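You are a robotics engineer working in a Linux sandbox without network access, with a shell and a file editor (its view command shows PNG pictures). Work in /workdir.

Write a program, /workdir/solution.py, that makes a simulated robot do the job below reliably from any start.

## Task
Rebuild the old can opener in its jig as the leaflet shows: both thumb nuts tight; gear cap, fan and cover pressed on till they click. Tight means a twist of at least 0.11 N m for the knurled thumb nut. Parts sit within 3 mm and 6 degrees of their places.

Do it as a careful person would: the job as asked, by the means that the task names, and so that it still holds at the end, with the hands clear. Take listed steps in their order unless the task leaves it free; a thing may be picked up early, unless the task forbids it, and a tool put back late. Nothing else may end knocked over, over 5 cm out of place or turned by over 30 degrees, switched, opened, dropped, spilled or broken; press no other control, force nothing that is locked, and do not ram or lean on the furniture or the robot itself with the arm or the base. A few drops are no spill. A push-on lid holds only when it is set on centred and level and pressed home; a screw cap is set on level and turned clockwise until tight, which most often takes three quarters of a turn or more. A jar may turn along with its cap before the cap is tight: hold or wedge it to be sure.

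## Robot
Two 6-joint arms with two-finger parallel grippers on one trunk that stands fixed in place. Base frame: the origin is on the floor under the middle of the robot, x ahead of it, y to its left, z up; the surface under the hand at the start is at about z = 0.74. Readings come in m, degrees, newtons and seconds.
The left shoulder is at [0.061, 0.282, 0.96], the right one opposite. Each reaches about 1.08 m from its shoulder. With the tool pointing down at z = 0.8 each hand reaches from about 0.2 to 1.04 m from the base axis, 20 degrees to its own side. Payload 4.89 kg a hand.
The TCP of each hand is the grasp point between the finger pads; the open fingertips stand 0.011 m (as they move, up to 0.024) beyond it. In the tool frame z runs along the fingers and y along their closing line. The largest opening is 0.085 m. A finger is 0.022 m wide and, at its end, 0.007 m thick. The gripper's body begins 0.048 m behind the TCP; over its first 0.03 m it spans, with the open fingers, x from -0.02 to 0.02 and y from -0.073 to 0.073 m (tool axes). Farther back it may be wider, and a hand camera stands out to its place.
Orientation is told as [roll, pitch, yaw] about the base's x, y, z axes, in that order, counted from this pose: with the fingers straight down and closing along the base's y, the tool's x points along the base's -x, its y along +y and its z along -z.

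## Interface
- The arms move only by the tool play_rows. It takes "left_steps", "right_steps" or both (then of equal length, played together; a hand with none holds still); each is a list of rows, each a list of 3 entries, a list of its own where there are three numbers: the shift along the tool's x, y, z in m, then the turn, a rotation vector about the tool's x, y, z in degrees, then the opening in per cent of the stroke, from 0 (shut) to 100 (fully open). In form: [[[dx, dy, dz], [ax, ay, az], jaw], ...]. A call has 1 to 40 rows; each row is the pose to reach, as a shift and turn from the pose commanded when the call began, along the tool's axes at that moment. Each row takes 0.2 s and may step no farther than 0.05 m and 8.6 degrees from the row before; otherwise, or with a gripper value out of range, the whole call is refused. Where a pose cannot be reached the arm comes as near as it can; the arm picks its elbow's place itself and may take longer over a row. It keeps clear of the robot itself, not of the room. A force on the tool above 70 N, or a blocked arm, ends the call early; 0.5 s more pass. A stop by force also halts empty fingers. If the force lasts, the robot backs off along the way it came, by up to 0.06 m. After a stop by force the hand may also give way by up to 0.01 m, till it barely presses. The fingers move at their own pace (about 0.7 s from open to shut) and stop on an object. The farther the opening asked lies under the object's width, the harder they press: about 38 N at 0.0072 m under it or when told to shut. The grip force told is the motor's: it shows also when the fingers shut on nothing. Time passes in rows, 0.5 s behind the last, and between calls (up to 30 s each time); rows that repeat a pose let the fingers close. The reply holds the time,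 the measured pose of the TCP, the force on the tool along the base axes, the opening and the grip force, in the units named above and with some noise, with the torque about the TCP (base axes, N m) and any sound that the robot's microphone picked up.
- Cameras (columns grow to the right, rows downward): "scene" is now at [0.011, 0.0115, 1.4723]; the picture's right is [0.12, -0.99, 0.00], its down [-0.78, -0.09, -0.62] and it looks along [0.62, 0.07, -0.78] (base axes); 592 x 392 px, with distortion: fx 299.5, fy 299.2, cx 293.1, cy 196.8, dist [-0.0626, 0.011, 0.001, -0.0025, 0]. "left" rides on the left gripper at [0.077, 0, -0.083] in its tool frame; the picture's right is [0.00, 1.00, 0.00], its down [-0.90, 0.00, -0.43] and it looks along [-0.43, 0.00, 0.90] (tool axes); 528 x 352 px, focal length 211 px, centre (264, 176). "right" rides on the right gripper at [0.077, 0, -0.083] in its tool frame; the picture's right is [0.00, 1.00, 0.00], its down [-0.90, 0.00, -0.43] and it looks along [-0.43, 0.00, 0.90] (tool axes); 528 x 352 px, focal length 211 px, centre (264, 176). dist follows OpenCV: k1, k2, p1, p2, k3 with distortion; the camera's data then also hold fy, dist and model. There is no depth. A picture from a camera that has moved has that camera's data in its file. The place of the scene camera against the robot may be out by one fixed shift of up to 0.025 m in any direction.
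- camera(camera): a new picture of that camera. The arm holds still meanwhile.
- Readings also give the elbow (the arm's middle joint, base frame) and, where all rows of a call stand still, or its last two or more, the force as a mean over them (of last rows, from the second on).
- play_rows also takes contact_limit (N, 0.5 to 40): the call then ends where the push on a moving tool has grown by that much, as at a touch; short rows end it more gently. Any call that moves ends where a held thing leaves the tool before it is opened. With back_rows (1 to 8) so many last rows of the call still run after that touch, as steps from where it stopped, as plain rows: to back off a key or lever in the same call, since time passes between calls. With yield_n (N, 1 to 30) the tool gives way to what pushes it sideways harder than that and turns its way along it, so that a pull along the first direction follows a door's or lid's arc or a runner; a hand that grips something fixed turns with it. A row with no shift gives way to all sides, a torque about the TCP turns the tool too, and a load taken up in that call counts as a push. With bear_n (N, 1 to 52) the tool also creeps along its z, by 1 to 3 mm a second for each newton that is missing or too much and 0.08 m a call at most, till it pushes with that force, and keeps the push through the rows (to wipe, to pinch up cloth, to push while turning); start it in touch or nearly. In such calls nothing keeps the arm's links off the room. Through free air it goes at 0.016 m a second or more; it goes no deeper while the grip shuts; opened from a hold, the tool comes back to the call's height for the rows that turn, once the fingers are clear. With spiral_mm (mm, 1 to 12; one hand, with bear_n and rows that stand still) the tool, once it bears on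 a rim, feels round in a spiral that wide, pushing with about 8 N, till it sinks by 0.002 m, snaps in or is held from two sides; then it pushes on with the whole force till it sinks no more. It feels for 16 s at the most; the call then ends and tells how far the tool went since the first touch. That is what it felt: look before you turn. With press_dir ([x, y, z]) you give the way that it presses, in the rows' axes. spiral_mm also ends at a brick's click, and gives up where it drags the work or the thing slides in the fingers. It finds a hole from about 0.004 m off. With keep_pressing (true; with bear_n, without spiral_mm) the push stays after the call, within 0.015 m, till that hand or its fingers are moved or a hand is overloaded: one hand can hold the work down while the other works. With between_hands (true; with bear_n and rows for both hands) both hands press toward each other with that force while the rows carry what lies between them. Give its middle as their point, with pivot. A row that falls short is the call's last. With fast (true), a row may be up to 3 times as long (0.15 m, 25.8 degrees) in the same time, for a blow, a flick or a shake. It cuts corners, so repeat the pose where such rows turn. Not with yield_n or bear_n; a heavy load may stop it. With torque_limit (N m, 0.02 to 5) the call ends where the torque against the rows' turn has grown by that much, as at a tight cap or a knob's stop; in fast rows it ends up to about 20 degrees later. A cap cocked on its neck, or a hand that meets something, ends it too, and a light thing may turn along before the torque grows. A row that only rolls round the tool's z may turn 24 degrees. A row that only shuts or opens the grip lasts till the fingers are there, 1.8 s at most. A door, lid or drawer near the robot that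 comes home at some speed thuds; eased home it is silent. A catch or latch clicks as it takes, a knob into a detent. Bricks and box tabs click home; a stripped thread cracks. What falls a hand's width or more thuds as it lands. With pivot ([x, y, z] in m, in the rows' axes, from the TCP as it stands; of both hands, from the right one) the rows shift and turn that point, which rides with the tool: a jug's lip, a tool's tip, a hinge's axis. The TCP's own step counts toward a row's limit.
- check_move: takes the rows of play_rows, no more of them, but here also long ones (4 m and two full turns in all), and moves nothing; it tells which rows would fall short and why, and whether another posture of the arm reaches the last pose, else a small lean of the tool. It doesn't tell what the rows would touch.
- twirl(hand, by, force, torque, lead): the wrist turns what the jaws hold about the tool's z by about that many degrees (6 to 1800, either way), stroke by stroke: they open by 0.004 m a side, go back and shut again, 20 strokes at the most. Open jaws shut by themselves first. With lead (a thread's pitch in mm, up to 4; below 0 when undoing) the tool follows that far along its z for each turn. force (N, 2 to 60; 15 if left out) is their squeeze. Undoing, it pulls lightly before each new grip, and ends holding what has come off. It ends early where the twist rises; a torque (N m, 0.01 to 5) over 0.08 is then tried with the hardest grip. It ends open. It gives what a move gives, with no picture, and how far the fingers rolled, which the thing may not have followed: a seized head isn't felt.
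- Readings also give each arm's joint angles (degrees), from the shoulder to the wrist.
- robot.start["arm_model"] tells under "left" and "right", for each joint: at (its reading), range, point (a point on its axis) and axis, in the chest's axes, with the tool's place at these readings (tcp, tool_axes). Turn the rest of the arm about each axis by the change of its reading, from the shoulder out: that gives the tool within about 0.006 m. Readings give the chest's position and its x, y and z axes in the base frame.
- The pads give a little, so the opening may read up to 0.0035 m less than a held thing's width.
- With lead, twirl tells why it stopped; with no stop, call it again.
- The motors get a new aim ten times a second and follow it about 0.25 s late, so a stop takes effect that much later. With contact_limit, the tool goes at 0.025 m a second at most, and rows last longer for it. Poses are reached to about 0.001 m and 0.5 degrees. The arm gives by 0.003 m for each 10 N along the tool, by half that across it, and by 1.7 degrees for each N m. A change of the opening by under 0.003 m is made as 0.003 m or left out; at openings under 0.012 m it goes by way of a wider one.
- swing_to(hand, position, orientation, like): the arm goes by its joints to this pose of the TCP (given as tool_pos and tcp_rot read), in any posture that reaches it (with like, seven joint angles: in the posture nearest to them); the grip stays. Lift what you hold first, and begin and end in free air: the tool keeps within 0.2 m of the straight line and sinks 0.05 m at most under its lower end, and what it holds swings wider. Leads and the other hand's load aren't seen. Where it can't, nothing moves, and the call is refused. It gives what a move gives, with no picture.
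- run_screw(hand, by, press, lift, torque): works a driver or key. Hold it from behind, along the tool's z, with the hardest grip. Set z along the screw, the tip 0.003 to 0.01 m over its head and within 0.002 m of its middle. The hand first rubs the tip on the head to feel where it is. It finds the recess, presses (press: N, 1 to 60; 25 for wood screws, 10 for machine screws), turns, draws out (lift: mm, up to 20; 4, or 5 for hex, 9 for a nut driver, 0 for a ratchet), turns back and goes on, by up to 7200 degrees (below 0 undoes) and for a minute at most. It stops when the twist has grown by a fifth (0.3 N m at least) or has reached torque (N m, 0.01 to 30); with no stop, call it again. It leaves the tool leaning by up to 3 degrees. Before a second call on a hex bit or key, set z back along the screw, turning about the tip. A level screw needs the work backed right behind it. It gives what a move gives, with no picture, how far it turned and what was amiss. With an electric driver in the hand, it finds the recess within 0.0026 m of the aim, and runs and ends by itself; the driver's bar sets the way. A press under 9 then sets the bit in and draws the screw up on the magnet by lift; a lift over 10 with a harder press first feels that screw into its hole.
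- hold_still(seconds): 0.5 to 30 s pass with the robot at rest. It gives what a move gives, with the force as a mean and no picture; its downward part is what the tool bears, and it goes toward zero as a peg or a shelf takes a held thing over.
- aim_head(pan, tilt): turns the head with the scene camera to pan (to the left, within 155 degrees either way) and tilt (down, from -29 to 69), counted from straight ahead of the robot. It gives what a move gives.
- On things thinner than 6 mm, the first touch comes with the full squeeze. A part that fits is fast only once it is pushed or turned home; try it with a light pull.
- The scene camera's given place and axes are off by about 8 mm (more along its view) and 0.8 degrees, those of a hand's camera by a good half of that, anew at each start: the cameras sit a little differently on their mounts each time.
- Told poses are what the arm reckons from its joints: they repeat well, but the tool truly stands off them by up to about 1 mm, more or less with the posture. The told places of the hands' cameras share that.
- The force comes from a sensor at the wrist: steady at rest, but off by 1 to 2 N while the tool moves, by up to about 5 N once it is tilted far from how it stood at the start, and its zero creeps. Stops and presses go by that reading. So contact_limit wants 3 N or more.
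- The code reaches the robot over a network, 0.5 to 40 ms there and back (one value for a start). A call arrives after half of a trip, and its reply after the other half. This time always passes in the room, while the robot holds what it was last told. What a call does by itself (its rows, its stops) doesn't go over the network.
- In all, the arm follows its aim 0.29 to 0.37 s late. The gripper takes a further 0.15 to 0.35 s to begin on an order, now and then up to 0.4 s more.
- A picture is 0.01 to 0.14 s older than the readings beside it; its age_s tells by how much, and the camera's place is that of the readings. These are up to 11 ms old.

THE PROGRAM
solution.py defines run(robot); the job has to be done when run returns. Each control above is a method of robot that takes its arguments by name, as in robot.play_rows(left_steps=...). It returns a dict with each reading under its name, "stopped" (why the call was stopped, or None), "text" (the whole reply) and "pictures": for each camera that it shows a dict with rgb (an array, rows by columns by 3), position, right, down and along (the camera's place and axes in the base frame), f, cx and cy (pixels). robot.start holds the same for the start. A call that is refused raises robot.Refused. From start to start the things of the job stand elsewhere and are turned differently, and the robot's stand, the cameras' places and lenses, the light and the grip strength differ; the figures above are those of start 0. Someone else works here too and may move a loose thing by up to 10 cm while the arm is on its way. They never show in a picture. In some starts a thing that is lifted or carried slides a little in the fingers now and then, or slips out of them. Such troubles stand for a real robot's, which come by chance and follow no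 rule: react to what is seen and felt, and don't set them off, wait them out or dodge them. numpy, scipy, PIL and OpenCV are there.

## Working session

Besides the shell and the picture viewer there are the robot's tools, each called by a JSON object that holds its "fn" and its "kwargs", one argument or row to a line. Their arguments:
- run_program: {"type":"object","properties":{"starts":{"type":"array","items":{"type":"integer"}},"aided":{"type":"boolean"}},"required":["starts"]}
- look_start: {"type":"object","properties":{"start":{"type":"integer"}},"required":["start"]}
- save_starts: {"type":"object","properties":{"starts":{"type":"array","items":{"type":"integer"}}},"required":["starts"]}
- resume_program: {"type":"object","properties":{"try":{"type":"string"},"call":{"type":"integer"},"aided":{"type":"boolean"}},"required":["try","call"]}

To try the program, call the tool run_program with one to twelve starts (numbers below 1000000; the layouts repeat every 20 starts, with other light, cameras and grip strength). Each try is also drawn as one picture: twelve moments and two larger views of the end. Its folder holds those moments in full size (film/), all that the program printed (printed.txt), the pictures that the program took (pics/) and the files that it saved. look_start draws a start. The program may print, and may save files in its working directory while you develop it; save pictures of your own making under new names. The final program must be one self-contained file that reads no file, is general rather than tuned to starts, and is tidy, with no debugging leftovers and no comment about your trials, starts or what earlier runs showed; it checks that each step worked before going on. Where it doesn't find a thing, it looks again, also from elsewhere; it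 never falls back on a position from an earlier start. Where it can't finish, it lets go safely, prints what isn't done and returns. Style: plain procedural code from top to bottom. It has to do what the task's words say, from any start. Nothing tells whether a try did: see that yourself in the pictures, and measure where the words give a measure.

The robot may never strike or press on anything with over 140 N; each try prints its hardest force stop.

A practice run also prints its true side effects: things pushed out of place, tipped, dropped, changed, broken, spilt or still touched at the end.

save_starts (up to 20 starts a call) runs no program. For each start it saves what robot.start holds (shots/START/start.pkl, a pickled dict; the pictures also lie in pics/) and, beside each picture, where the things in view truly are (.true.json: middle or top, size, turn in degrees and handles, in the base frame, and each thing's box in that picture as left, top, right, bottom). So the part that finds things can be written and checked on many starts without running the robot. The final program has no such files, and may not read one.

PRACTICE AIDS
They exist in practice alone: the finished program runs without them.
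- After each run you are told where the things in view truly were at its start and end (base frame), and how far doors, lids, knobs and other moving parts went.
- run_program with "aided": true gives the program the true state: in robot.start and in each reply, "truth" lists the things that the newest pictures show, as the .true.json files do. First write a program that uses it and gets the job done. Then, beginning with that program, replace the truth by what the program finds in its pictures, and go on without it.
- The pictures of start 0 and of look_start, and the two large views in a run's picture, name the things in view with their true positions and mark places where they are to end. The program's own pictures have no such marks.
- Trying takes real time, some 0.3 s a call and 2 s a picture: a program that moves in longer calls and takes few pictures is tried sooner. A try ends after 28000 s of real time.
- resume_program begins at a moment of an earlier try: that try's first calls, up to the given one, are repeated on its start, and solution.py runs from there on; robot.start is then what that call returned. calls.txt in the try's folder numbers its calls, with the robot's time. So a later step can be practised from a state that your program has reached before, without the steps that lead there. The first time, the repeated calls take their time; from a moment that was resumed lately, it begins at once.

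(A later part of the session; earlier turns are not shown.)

{"fn": "run_program", "kwargs": {
  "starts": [0,1,2,3,4,5,6,7,8,9],
  "aided": true
}}

```text
start 0: the program ran to its end; ended at 60 s after 44 calls; force stops 0; side effects: none; picture: runs/007_start0/film.png
truly, at the start (base frame, m): bronze bush middle [0.531, 0.192, 0.747], turned -29.0 degrees; bronze bush middle [0.734, 0.186, 0.747], turned -144.0 degrees; thick drive shaft middle [0.629, 0.287, 0.766], turned -89.0 degrees; thin idler pin middle [0.63, 0.239, 0.767], turned -89.0 degrees; large drive gear middle [0.51, 0.435, 0.749], turned -142.0 degrees; red idler gear middle [0.764, 0.02, 0.753], turned -6.0 degrees; motor rotor middle [0.501, -0.059, 0.782], turned -151.0 degrees; brass spacer middle [0.355, -0.057, 0.75], turned -99.0 degrees; brass spacer middle [0.723, -0.199, 0.75], turned 170.0 degrees; motor stator middle [0.759, -0.102, 0.755], turned -165.0 degrees; bearing bridge middle [0.683, -0.386, 0.744], turned 166.0 degrees; micro switch block middle [0.534, -0.196, 0.751], turned 165.0 degrees; iron foot weight middle [0.767, 0.091, 0.756], turned -115.0 degrees; gear retaining cap middle [0.489, 0.036, 0.745], turned 119.0 degrees; knurled thumb nut middle [0.768, -0.182, 0.745], turned 112.0 degrees; knurled thumb nut middle [0.585, -0.221, 0.745], turned -119.0 degrees
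truly, at the end (base frame, m): bronze bush middle [0.531, 0.192, 0.747], turned -29.0 degrees; bronze bush middle [0.734, 0.186, 0.747], turned -144.0 degrees; thick drive shaft middle [0.629, 0.287, 0.766], turned -89.0 degrees; thin idler pin middle [0.63, 0.239, 0.767], turned -89.0 degrees; large drive gear middle [0.51, 0.435, 0.749], turned -142.0 degrees; red idler gear middle [0.764, 0.02, 0.753], turned -6.0 degrees; motor rotor middle [0.501, -0.059, 0.782], turned -151.0 degrees; brass spacer middle [0.355, -0.057, 0.75], turned -99.0 degrees; brass spacer middle [0.723, -0.199, 0.75], turned 170.0 degrees; motor stator middle [0.759, -0.102, 0.755], turned -165.0 degrees; bearing bridge middle [0.683, -0.386, 0.744], turned 166.0 degrees; micro switch block middle [0.534, -0.196, 0.751], turned 165.0 degrees; iron foot weight middle [0.767, 0.091, 0.756], turned -115.0 degrees; gear retaining cap middle [0.489, 0.036, 0.745], turned 119.0 degrees; knurled thumb nut middle [0.768, -0.182, 0.745], turned 112.0 degrees; knurled thumb nut middle [0.585, -0.221, 0.745], turned -119.0 degrees
[578.  32. 740.]
[6.09291825e+02 2.68311323e-01 7.40000000e+02] 0.08984241040182843 0.7471827339249524
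[618.38621969   4.70833713 740.        ] 0.11067459485160192 0.6771328030049093

start 1: the program ran to its end; ended at 59 s after 44 calls; force stops 0; side effects: none; picture: runs/007_start1/film.png
truly, at the start (base frame, m): bronze bush middle [0.369, 0.257, 0.747], turned -69.0 degrees; bronze bush middle [0.726, 0.163, 0.747], turned -37.0 degrees; thick drive shaft middle [0.597, 0.395, 0.766], turned -105.0 degrees; large drive gear middle [0.466, 0.239, 0.749], turned 156.0 degrees; red idler gear middle [0.461, 0.491, 0.753], turned -15.0 degrees; motor rotor middle [0.75, 0.381, 0.782], turned 29.0 degrees; brass spacer middle [0.629, -0.106, 0.75], turned 129.0 degrees; brass spacer middle [0.666, -0.298, 0.75], turned -63.0 degrees; motor stator middle [0.475, -0.19, 0.755], turned -2.0 degrees; bearing bridge middle [0.467, 0.085, 0.744], turned 171.0 degrees; micro switch block middle [0.537, -0.117, 0.751], turned -1.0 degrees; iron foot weight middle [0.719, -0.075, 0.756], turned 124.0 degrees; gear retaining cap middle [0.34, 0.311, 0.745], turned 45.0 degrees; knurled thumb nut middle [0.631, -0.191, 0.745], turned -127.0 degrees; knurled thumb nut middle [0.774, -0.195, 0.745], turned 9.0 degrees; blue cooling fan middle [0.735, -0.002, 0.746], turned 175.0 degrees
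truly, at the end (base frame, m): bronze bush middle [0.369, 0.257, 0.747], turned -69.0 degrees; bronze bush middle [0.726, 0.163, 0.747], turned -37.0 degrees; thick drive shaft middle [0.597, 0.395, 0.766], turned -105.0 degrees; thin idler pin middle [0.584, 0.349, 0.767], turned -105.0 degrees; large drive gear middle [0.466, 0.239, 0.749], turned 156.0 degrees; red idler gear middle [0.461, 0.491, 0.753], turned -15.0 degrees; motor rotor middle [0.75, 0.381, 0.782], turned 29.0 degrees; brass spacer middle [0.629, -0.106, 0.75], turned 129.0 degrees; brass spacer middle [0.666, -0.298, 0.75], turned -63.0 degrees; motor stator middle [0.475, -0.19, 0.755], turned -2.0 degrees; bearing bridge middle [0.467, 0.085, 0.744], turned 171.0 degrees; micro switch block middle [0.537, -0.117, 0.751], turned -1.0 degrees; iron foot weight middle [0.719, -0.075, 0.756], turned 124.0 degrees; gear retaining cap middle [0.34, 0.311, 0.745], turned 45.0 degrees; knurled thumb nut middle [0.631, -0.191, 0.745], turned -127.0 degrees; knurled thumb nut middle [0.774, -0.195, 0.745], turned 9.0 degrees
[598.  92. 740.]
[604.02067491 102.04068087 740.        ] 0.19595985360565443 0.6720868736378887
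[610.97386485 103.08071216 740.        ] -0.20551865840390693 0.6689037105731991

start 2: the program ran to its end; ended at 58 s after 44 calls; force stops 0; side effects: none; picture: runs/007_start2/film.png
truly, at the start (base frame, m): bronze bush middle [0.475, 0.306, 0.747], turned -49.0 degrees; bronze bush middle [0.549, 0.192, 0.747], turned 78.0 degrees; thick drive shaft middle [0.642, 0.405, 0.766], turned -90.0 degrees; thin idler pin middle [0.642, 0.357, 0.767], turned -90.0 degrees; large drive gear middle [0.447, 0.235, 0.749], turned 155.0 degrees; red idler gear middle [0.78, 0.508, 0.753], turned 19.0 degrees; motor rotor middle [0.908, 0.205, 0.782], turned 29.0 degrees; brass spacer middle [0.578, -0.135, 0.75], turned 18.0 degrees; brass spacer middle [0.454, -0.271, 0.75], turned 93.0 degrees; motor stator middle [0.429, -0.12, 0.755], turned -153.0 degrees; bearing bridge middle [0.474, 0.002, 0.744], turned -69.0 degrees; micro switch block middle [0.825, 0.004, 0.751], turned 38.0 degrees; iron foot weight middle [0.512, 0.098, 0.756], turned 59.0 degrees; gear retaining cap middle [0.57, 0.351, 0.745], turned -61.0 degrees; knurled thumb nut middle [0.793, -0.206, 0.745], turned 15.0 degrees; knurled thumb nut middle [0.645, -0.076, 0.745], turned 74.0 degrees
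truly, at the end (base frame, m): bronze bush middle [0.475, 0.306, 0.747], turned -49.0 degrees; bronze bush middle [0.549, 0.192, 0.747], turned 78.0 degrees; thick drive shaft middle [0.642, 0.405, 0.766], turned -90.0 degrees; thin idler pin middle [0.642, 0.357, 0.767], turned -90.0 degrees; large drive gear middle [0.447, 0.235, 0.749], turned 155.0 degrees; red idler gear middle [0.78, 0.508, 0.753], turned 19.0 degrees; motor rotor middle [0.908, 0.205, 0.782], turned 29.0 degrees; brass spacer middle [0.578, -0.135, 0.75], turned 18.0 degrees; brass spacer middle [0.454, -0.271, 0.75], turned 93.0 degrees; motor stator middle [0.429, -0.12, 0.755], turned -153.0 degrees; bearing bridge middle [0.474, 0.002, 0.744], turned -69.0 degrees; micro switch block middle [0.825, 0.004, 0.751], turned 38.0 degrees; iron foot weight middle [0.512, 0.098, 0.756], turned 59.0 degrees; gear retaining cap middle [0.57, 0.351, 0.745], turned -61.0 degrees; knurled thumb nut middle [0.793, -0.206, 0.745], turned 15.0 degrees; knurled thumb nut middle [0.645, -0.076, 0.745], turned 74.0 degrees
[678. 104. 740.]
[659.67094341  99.33473387 740.        ] -0.23549511888237462 0.7316063289413364
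[660.44614611  99.13757215 740.        ] -0.4433892142947888 0.7249728246833871

start 3: the program ran to its end; ended at 58 s after 44 calls; force stops 0; side effects: none; picture: runs/007_start3/film.png
truly, at the start (base frame, m): bronze bush middle [0.521, -0.007, 0.747], turned -156.0 degrees; bronze bush middle [0.538, 0.09, 0.747], turned 46.0 degrees; thick drive shaft middle [0.653, 0.42, 0.766], turned -88.0 degrees; thin idler pin middle [0.655, 0.372, 0.767], turned -88.0 degrees; large drive gear middle [0.753, 0.316, 0.749], turned -94.0 degrees; red idler gear middle [0.605, 0.503, 0.753], turned 116.0 degrees; motor rotor middle [0.489, 0.34, 0.782], turned 47.0 degrees; brass spacer middle [0.605, -0.136, 0.75], turned 28.0 degrees; brass spacer middle [0.772, -0.054, 0.75], turned 19.0 degrees; motor stator middle [0.752, -0.197, 0.755], turned 108.0 degrees; bearing bridge middle [0.418, 0.062, 0.744], turned -167.0 degrees; micro switch block middle [0.512, -0.157, 0.751], turned 134.0 degrees; iron foot weight middle [0.842, 0.011, 0.756], turned 13.0 degrees; gear retaining cap middle [0.711, 0.486, 0.745], turned 97.0 degrees; knurled thumb nut middle [0.772, 0.074, 0.745], turned 173.0 degrees; knurled thumb nut middle [0.832, -0.139, 0.745], turned 55.0 degrees
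truly, at the end (base frame, m): bronze bush middle [0.521, -0.007, 0.747], turned -156.0 degrees; bronze bush middle [0.538, 0.09, 0.747], turned 46.0 degrees; thick drive shaft middle [0.653, 0.42, 0.766], turned -88.0 degrees; thin idler pin middle [0.655, 0.372, 0.767], turned -88.0 degrees; large drive gear middle [0.753, 0.316, 0.749], turned -94.0 degrees; red idler gear middle [0.605, 0.503, 0.753], turned 116.0 degrees; motor rotor middle [0.489, 0.34, 0.782], turned 47.0 degrees; brass spacer middle [0.605, -0.136, 0.75], turned 28.0 degrees; brass spacer middle [0.772, -0.054, 0.75], turned 19.0 degrees; motor stator middle [0.752, -0.197, 0.755], turned 108.0 degrees; bearing bridge middle [0.418, 0.062, 0.744], turned -167.0 degrees; micro switch block middle [0.512, -0.157, 0.751], turned 134.0 degrees; iron foot weight middle [0.842, 0.011, 0.756], turned 13.0 degrees; gear retaining cap middle [0.711, 0.486, 0.745], turned 97.0 degrees; knurled thumb nut middle [0.772, 0.074, 0.745], turned 173.0 degrees; knurled thumb nut middle [0.832, -0.139, 0.745], turned 55.0 degrees
[670. 104. 740.]
[663.89260324 104.26741089 740.        ] 0.051140708878504366 0.6245269941727791
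[665.04447408  97.22981008 740.        ] -0.3467137983045553 0.6835330492062052

start 4: the program ran to its end; ended at 56 s after 44 calls; force stops 0; side effects: none; picture: runs/007_start4/film.png
truly, at the start (base frame, m): bronze bush middle [0.655, 0.387, 0.747], turned 6.0 degrees; bronze bush middle [0.722, 0.302, 0.747], turned 30.0 degrees; thick drive shaft middle [0.658, 0.3, 0.766], turned -91.0 degrees; thin idler pin middle [0.657, 0.252, 0.767], turned -91.0 degrees; large drive gear middle [0.743, 0.21, 0.749], turned -92.0 degrees; red idler gear middle [0.825, 0.002, 0.753], turned 109.0 degrees; motor rotor middle [0.833, -0.082, 0.782], turned 70.0 degrees; brass spacer middle [0.505, -0.299, 0.75], turned -118.0 degrees; brass spacer middle [0.704, -0.318, 0.75], turned 34.0 degrees; motor stator middle [0.457, -0.036, 0.755], turned -5.0 degrees; bearing bridge middle [0.788, -0.236, 0.744], turned -79.0 degrees; micro switch block middle [0.641, -0.451, 0.751], turned -83.0 degrees; iron foot weight middle [0.606, -0.209, 0.756], turned 120.0 degrees; gear retaining cap middle [0.458, 0.05, 0.745], turned 46.0 degrees; knurled thumb nut middle [0.774, -0.309, 0.745], turned 134.0 degrees; knurled thumb nut middle [0.472, -0.166, 0.745], turned -134.0 degrees
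truly, at the end (base frame, m): bronze bush middle [0.655, 0.387, 0.747], turned 6.0 degrees; bronze bush middle [0.722, 0.302, 0.747], turned 30.0 degrees; thick drive shaft middle [0.658, 0.3, 0.766], turned -91.0 degrees; thin idler pin middle [0.657, 0.252, 0.767], turned -91.0 degrees; large drive gear middle [0.743, 0.21, 0.749], turned -92.0 degrees; red idler gear middle [0.825, 0.002, 0.753], turned 109.0 degrees; motor rotor middle [0.833, -0.082, 0.782], turned 70.0 degrees; brass spacer middle [0.505, -0.299, 0.75], turned -118.0 degrees; brass spacer middle [0.704, -0.318, 0.75], turned 34.0 degrees; motor stator middle [0.457, -0.036, 0.755], turned -5.0 degrees; bearing bridge middle [0.788, -0.236, 0.744], turned -79.0 degrees; micro switch block middle [0.641, -0.451, 0.751], turned -83.0 degrees; iron foot weight middle [0.606, -0.209, 0.756], turned 120.0 degrees; gear retaining cap middle [0.458, 0.05, 0.745], turned 46.0 degrees; knurled thumb nut middle [0.774, -0.309, 0.745], turned 134.0 degrees; knurled thumb nut middle [0.472, -0.166, 0.745], turned -134.0 degrees
[650.  -8. 740.]
[656.61826986  -2.38292283 740.        ] 0.8105180672266231 0.6785589115685744
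[658.7885864   -2.98505013 740.        ] 0.037548682158252286 0.7003197830836222

start 5: the program ran to its end; ended at 58 s after 44 calls; force stops 0; side effects: none; picture: runs/007_start5/film.png
truly, at the start (base frame, m): bronze bush middle [0.681, 0.25, 0.747], turned -80.0 degrees; bronze bush middle [0.466, 0.247, 0.747], turned 14.0 degrees; thick drive shaft middle [0.741, 0.338, 0.766], turned -95.0 degrees; large drive gear middle [0.844, -0.001, 0.749], turned -161.0 degrees; red idler gear middle [0.572, 0.241, 0.753], turned 44.0 degrees; motor rotor middle [0.674, 0.313, 0.782], turned 125.0 degrees; brass spacer middle [0.506, -0.216, 0.75], turned -141.0 degrees; brass spacer middle [0.653, -0.138, 0.75], turned -29.0 degrees; motor stator middle [0.755, -0.166, 0.755], turned -169.0 degrees; bearing bridge middle [0.609, -0.199, 0.744], turned -149.0 degrees; micro switch block middle [0.684, -0.294, 0.751], turned 116.0 degrees; iron foot weight middle [0.812, 0.321, 0.756], turned -27.0 degrees; gear retaining cap middle [0.615, 0.118, 0.745], turned -39.0 degrees; knurled thumb nut middle [0.529, -0.034, 0.745], turned -126.0 degrees; knurled thumb nut middle [0.799, -0.287, 0.745], turned -25.0 degrees; blue cooling fan middle [0.886, -0.163, 0.746], turned 82.0 degrees
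truly, at the end (base frame, m): bronze bush middle [0.681, 0.25, 0.747], turned -80.0 degrees; bronze bush middle [0.466, 0.247, 0.747], turned 14.0 degrees; thick drive shaft middle [0.741, 0.338, 0.766], turned -95.0 degrees; thin idler pin middle [0.737, 0.29, 0.767], turned -95.0 degrees; large drive gear middle [0.844, -0.001, 0.749], turned -161.0 degrees; red idler gear middle [0.572, 0.241, 0.753], turned 44.0 degrees; motor rotor middle [0.674, 0.313, 0.782], turned 125.0 degrees; brass spacer middle [0.506, -0.216, 0.75], turned -141.0 degrees; brass spacer middle [0.653, -0.138, 0.75], turned -29.0 degrees; motor stator middle [0.755, -0.166, 0.755], turned -169.0 degrees; bearing bridge middle [0.609, -0.199, 0.744], turned -149.0 degrees; micro switch block middle [0.684, -0.294, 0.751], turned 116.0 degrees; iron foot weight middle [0.812, 0.321, 0.756], turned -27.0 degrees; gear retaining cap middle [0.615, 0.118, 0.745], turned -39.0 degrees; knurled thumb nut middle [0.529, -0.034, 0.745], turned -126.0 degrees; knurled thumb nut middle [0.799, -0.287, 0.745], turned -25.0 degrees
[690.  56. 740.]
[710.40695557  49.70159067 740.        ] 0.30580002897346087 0.6083987847530552
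[706.30428806  54.37763364 740.        ] -0.5831085410414795 0.6942980085036247

start 6: the program ran to its end; ended at 57 s after 44 calls; force stops 0; side effects: none; picture: runs/007_start6/film.png
truly, at the start (base frame, m): bronze bush middle [0.826, 0.114, 0.747], turned 107.0 degrees; bronze bush middle [0.508, 0.292, 0.747], turned -91.0 degrees; thick drive shaft middle [0.775, 0.386, 0.766], turned -80.0 degrees; thin idler pin middle [0.783, 0.339, 0.767], turned -80.0 degrees; large drive gear middle [0.551, 0.428, 0.749], turned -154.0 degrees; red idler gear middle [0.782, 0.535, 0.753], turned 124.0 degrees; motor rotor middle [0.599, 0.255, 0.782], turned -38.0 degrees; brass spacer middle [0.903, 0.102, 0.75], turned 119.0 degrees; motor stator middle [0.63, -0.136, 0.755], turned -98.0 degrees; bearing bridge middle [0.556, 0.075, 0.744], turned -141.0 degrees; micro switch block middle [0.804, -0.245, 0.751], turned -46.0 degrees; iron foot weight middle [0.834, 0.162, 0.756], turned -90.0 degrees; gear retaining cap middle [0.85, 0.201, 0.745], turned -121.0 degrees; knurled thumb nut middle [0.857, -0.096, 0.745], turned 100.0 degrees; knurled thumb nut middle [0.869, -0.043, 0.745], turned -131.0 degrees; blue cooling fan middle [0.764, -0.164, 0.746], turned 30.0 degrees
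truly, at the end (base frame, m): bronze bush middle [0.508, 0.292, 0.747], turned -91.0 degrees; thick drive shaft middle [0.775, 0.386, 0.766], turned -80.0 degrees; thin idler pin middle [0.783, 0.339, 0.767], turned -80.0 degrees; large drive gear middle [0.551, 0.428, 0.749], turned -154.0 degrees; red idler gear middle [0.782, 0.535, 0.753], turned 124.0 degrees; motor rotor middle [0.599, 0.255, 0.782], turned -38.0 degrees; brass spacer middle [0.834, 0.021, 0.75], turned -151.0 degrees; motor stator middle [0.63, -0.136, 0.755], turned -98.0 degrees; bearing bridge middle [0.556, 0.075, 0.744], turned -141.0 degrees; micro switch block middle [0.804, -0.245, 0.751], turned -46.0 degrees; iron foot weight middle [0.834, 0.162, 0.756], turned -90.0 degrees; gear retaining cap middle [0.85, 0.201, 0.745], turned -121.0 degrees; knurled thumb nut middle [0.857, -0.096, 0.745], turned 100.0 degrees; knurled thumb nut middle [0.869, -0.043, 0.745], turned -131.0 degrees; blue cooling fan middle [0.764, -0.164, 0.746], turned 30.0 degrees; can opener cover middle [0.931, 0.37, 0.787], turned 71.0 degrees
[714.  96. 740.]
[707.25313711 100.21030135 740.        ] 0.29768836959130657 0.6331749982718493
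[710.85306084  97.79470589 740.        ] -1.1991446108799764 0.670697844936863

start 7: the program ran to its end; ended at 58 s after 44 calls; force stops 0; side effects: none; picture: runs/007_start7/film.png
truly, at the start (base frame, m): bronze bush middle [0.84, 0.172, 0.747], turned -118.0 degrees; bronze bush middle [0.663, 0.171, 0.747], turned 38.0 degrees; thick drive shaft middle [0.766, 0.319, 0.766], turned -93.0 degrees; thin idler pin middle [0.764, 0.272, 0.767], turned -93.0 degrees; large drive gear middle [0.915, 0.092, 0.749], turned -95.0 degrees; red idler gear middle [0.681, 0.423, 0.753], turned 46.0 degrees; motor rotor middle [0.845, -0.009, 0.785], turned 88.0 degrees; brass spacer middle [0.536, -0.248, 0.75], turned -24.0 degrees; brass spacer middle [0.593, 0.008, 0.75], turned -113.0 degrees; motor stator middle [0.631, -0.164, 0.755], turned 82.0 degrees; bearing bridge middle [0.784, -0.29, 0.744], turned -145.0 degrees; micro switch block middle [0.898, -0.084, 0.751], turned -116.0 degrees; iron foot weight middle [0.592, 0.101, 0.756], turned 55.0 degrees; gear retaining cap middle [0.633, 0.027, 0.745], turned 31.0 degrees; knurled thumb nut middle [0.796, -0.215, 0.745], turned 15.0 degrees; knurled thumb nut middle [0.903, -0.349, 0.745], turned -161.0 degrees
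truly, at the end (base frame, m): bronze bush middle [0.84, 0.172, 0.747], turned -118.0 degrees; bronze bush middle [0.663, 0.171, 0.747], turned 38.0 degrees; thick drive shaft middle [0.766, 0.319, 0.766], turned -93.0 degrees; thin idler pin middle [0.764, 0.272, 0.767], turned -93.0 degrees; large drive gear middle [0.915, 0.092, 0.749], turned -95.0 degrees; red idler gear middle [0.681, 0.423, 0.753], turned 46.0 degrees; motor rotor middle [0.845, -0.009, 0.785], turned 88.0 degrees; brass spacer middle [0.536, -0.248, 0.75], turned -24.0 degrees; brass spacer middle [0.593, 0.008, 0.75], turned -113.0 degrees; motor stator middle [0.631, -0.164, 0.755], turned 82.0 degrees; bearing bridge middle [0.784, -0.29, 0.744], turned -145.0 degrees; micro switch block middle [0.898, -0.084, 0.751], turned -116.0 degrees; iron foot weight middle [0.592, 0.101, 0.756], turned 55.0 degrees; gear retaining cap middle [0.633, 0.027, 0.745], turned 31.0 degrees; knurled thumb nut middle [0.796, -0.215, 0.745], turned 15.0 degrees; knurled thumb nut middle [0.903, -0.349, 0.745], turned -161.0 degrees
[722.  12. 740.]
[7.58238781e+02 4.59710624e-01 7.40000000e+02] 0.41500632635318674 0.6429954044790887
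[757.15088467   1.4419707  740.        ] 0.30662404944325294 0.6679853502722921

start 8: the program ran to its end; ended at 57 s after 44 calls; force stops 0; side effects: none; picture: runs/007_start8/film.png
truly, at the start (base frame, m): bronze bush middle [0.818, 0.036, 0.747], turned 174.0 degrees; bronze bush middle [0.551, 0.212, 0.747], turned -36.0 degrees; thick drive shaft middle [0.652, 0.314, 0.766], turned -90.0 degrees; thin idler pin middle [0.652, 0.266, 0.767], turned -90.0 degrees; large drive gear middle [0.729, 0.216, 0.749], turned 107.0 degrees; red idler gear middle [0.523, 0.361, 0.753], turned -176.0 degrees; motor rotor middle [0.665, 0.426, 0.782], turned 171.0 degrees; brass spacer middle [0.566, -0.155, 0.75], turned -33.0 degrees; brass spacer middle [0.65, -0.238, 0.75], turned -34.0 degrees; motor stator middle [0.611, -0.387, 0.755], turned 114.0 degrees; bearing bridge middle [0.838, -0.261, 0.744], turned -179.0 degrees; micro switch block middle [0.685, -0.44, 0.751], turned 170.0 degrees; iron foot weight middle [0.791, -0.106, 0.756], turned -41.0 degrees; gear retaining cap middle [0.848, 0.336, 0.745], turned 80.0 degrees; knurled thumb nut middle [0.538, -0.233, 0.745], turned -79.0 degrees; knurled thumb nut middle [0.658, -0.279, 0.745], turned 153.0 degrees
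truly, at the end (base frame, m): bronze bush middle [0.818, 0.036, 0.747], turned 174.0 degrees; bronze bush middle [0.551, 0.212, 0.747], turned -36.0 degrees; thick drive shaft middle [0.652, 0.314, 0.766], turned -90.0 degrees; thin idler pin middle [0.652, 0.266, 0.767], turned -90.0 degrees; large drive gear middle [0.729, 0.216, 0.749], turned 107.0 degrees; red idler gear middle [0.523, 0.361, 0.753], turned -176.0 degrees; motor rotor middle [0.665, 0.426, 0.782], turned 171.0 degrees; brass spacer middle [0.566, -0.155, 0.75], turned -33.0 degrees; brass spacer middle [0.65, -0.238, 0.75], turned -34.0 degrees; motor stator middle [0.611, -0.387, 0.755], turned 114.0 degrees; bearing bridge middle [0.838, -0.261, 0.744], turned -179.0 degrees; micro switch block middle [0.685, -0.44, 0.751], turned 170.0 degrees; iron foot weight middle [0.791, -0.106, 0.756], turned -41.0 degrees; gear retaining cap middle [0.848, 0.336, 0.745], turned 80.0 degrees; knurled thumb nut middle [0.538, -0.233, 0.745], turned -79.0 degrees; knurled thumb nut middle [0.658, -0.279, 0.745], turned 153.0 degrees
[658. -16. 740.]
[660.69759707   1.73237105 740.        ] 0.03769159781174746 0.6181269509273509
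[661.94382509   4.92292201 740.        ] 0.14629147007930804 0.719600216257988

start 9: the program ran to its end; ended at 58 s after 44 calls; force stops 0; side effects: none; picture: runs/007_start9/film.png
truly, at the start (base frame, m): bronze bush middle [0.53, 0.192, 0.747], turned -70.0 degrees; bronze bush middle [0.544, 0.146, 0.747], turned 94.0 degrees; thick drive shaft middle [0.666, 0.407, 0.766], turned -99.0 degrees; thin idler pin middle [0.658, 0.36, 0.767], turned -99.0 degrees; large drive gear middle [0.672, 0.519, 0.749], turned -123.0 degrees; red idler gear middle [0.772, 0.276, 0.753], turned -2.0 degrees; motor rotor middle [0.584, 0.362, 0.782], turned -171.0 degrees; brass spacer middle [0.561, -0.247, 0.75], turned -35.0 degrees; motor stator middle [0.664, -0.112, 0.755], turned -111.0 degrees; bearing bridge middle [0.809, -0.183, 0.744], turned 160.0 degrees; micro switch block middle [0.455, 0.015, 0.751], turned -168.0 degrees; iron foot weight middle [0.81, 0.131, 0.756], turned 169.0 degrees; gear retaining cap middle [0.591, 0.428, 0.745], turned 57.0 degrees; knurled thumb nut middle [0.633, -0.219, 0.745], turned -76.0 degrees; knurled thumb nut middle [0.489, -0.274, 0.745], turned -4.0 degrees; blue cooling fan middle [0.781, -0.29, 0.746], turned -178.0 degrees
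truly, at the end (base frame, m): bronze bush middle [0.53, 0.192, 0.747], turned -70.0 degrees; bronze bush middle [0.544, 0.146, 0.747], turned 94.0 degrees; thick drive shaft middle [0.666, 0.407, 0.766], turned -99.0 degrees; thin idler pin middle [0.658, 0.36, 0.767], turned -99.0 degrees; large drive gear middle [0.672, 0.519, 0.749], turned -123.0 degrees; red idler gear middle [0.772, 0.276, 0.753], turned -2.0 degrees; motor rotor middle [0.584, 0.362, 0.782], turned -171.0 degrees; brass spacer middle [0.561, -0.247, 0.75], turned -35.0 degrees; motor stator middle [0.664, -0.112, 0.755], turned -111.0 degrees; bearing bridge middle [0.809, -0.183, 0.744], turned 160.0 degrees; micro switch block middle [0.455, 0.015, 0.751], turned -168.0 degrees; iron foot weight middle [0.81, 0.131, 0.756], turned 169.0 degrees; gear retaining cap middle [0.591, 0.428, 0.745], turned 57.0 degrees; knurled thumb nut middle [0.633, -0.219, 0.745], turned -76.0 degrees; knurled thumb nut middle [0.489, -0.274, 0.745], turned -4.0 degrees; blue cooling fan middle [0.781, -0.29, 0.746], turned -178.0 degrees
[650. 108. 740.]
[657.80426797 101.23557248 740.        ] -0.21107617419972732 0.6385136905322477
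[651.97302203  98.94964877 740.        ] -0.5415400774181317 0.6776678901368859
```

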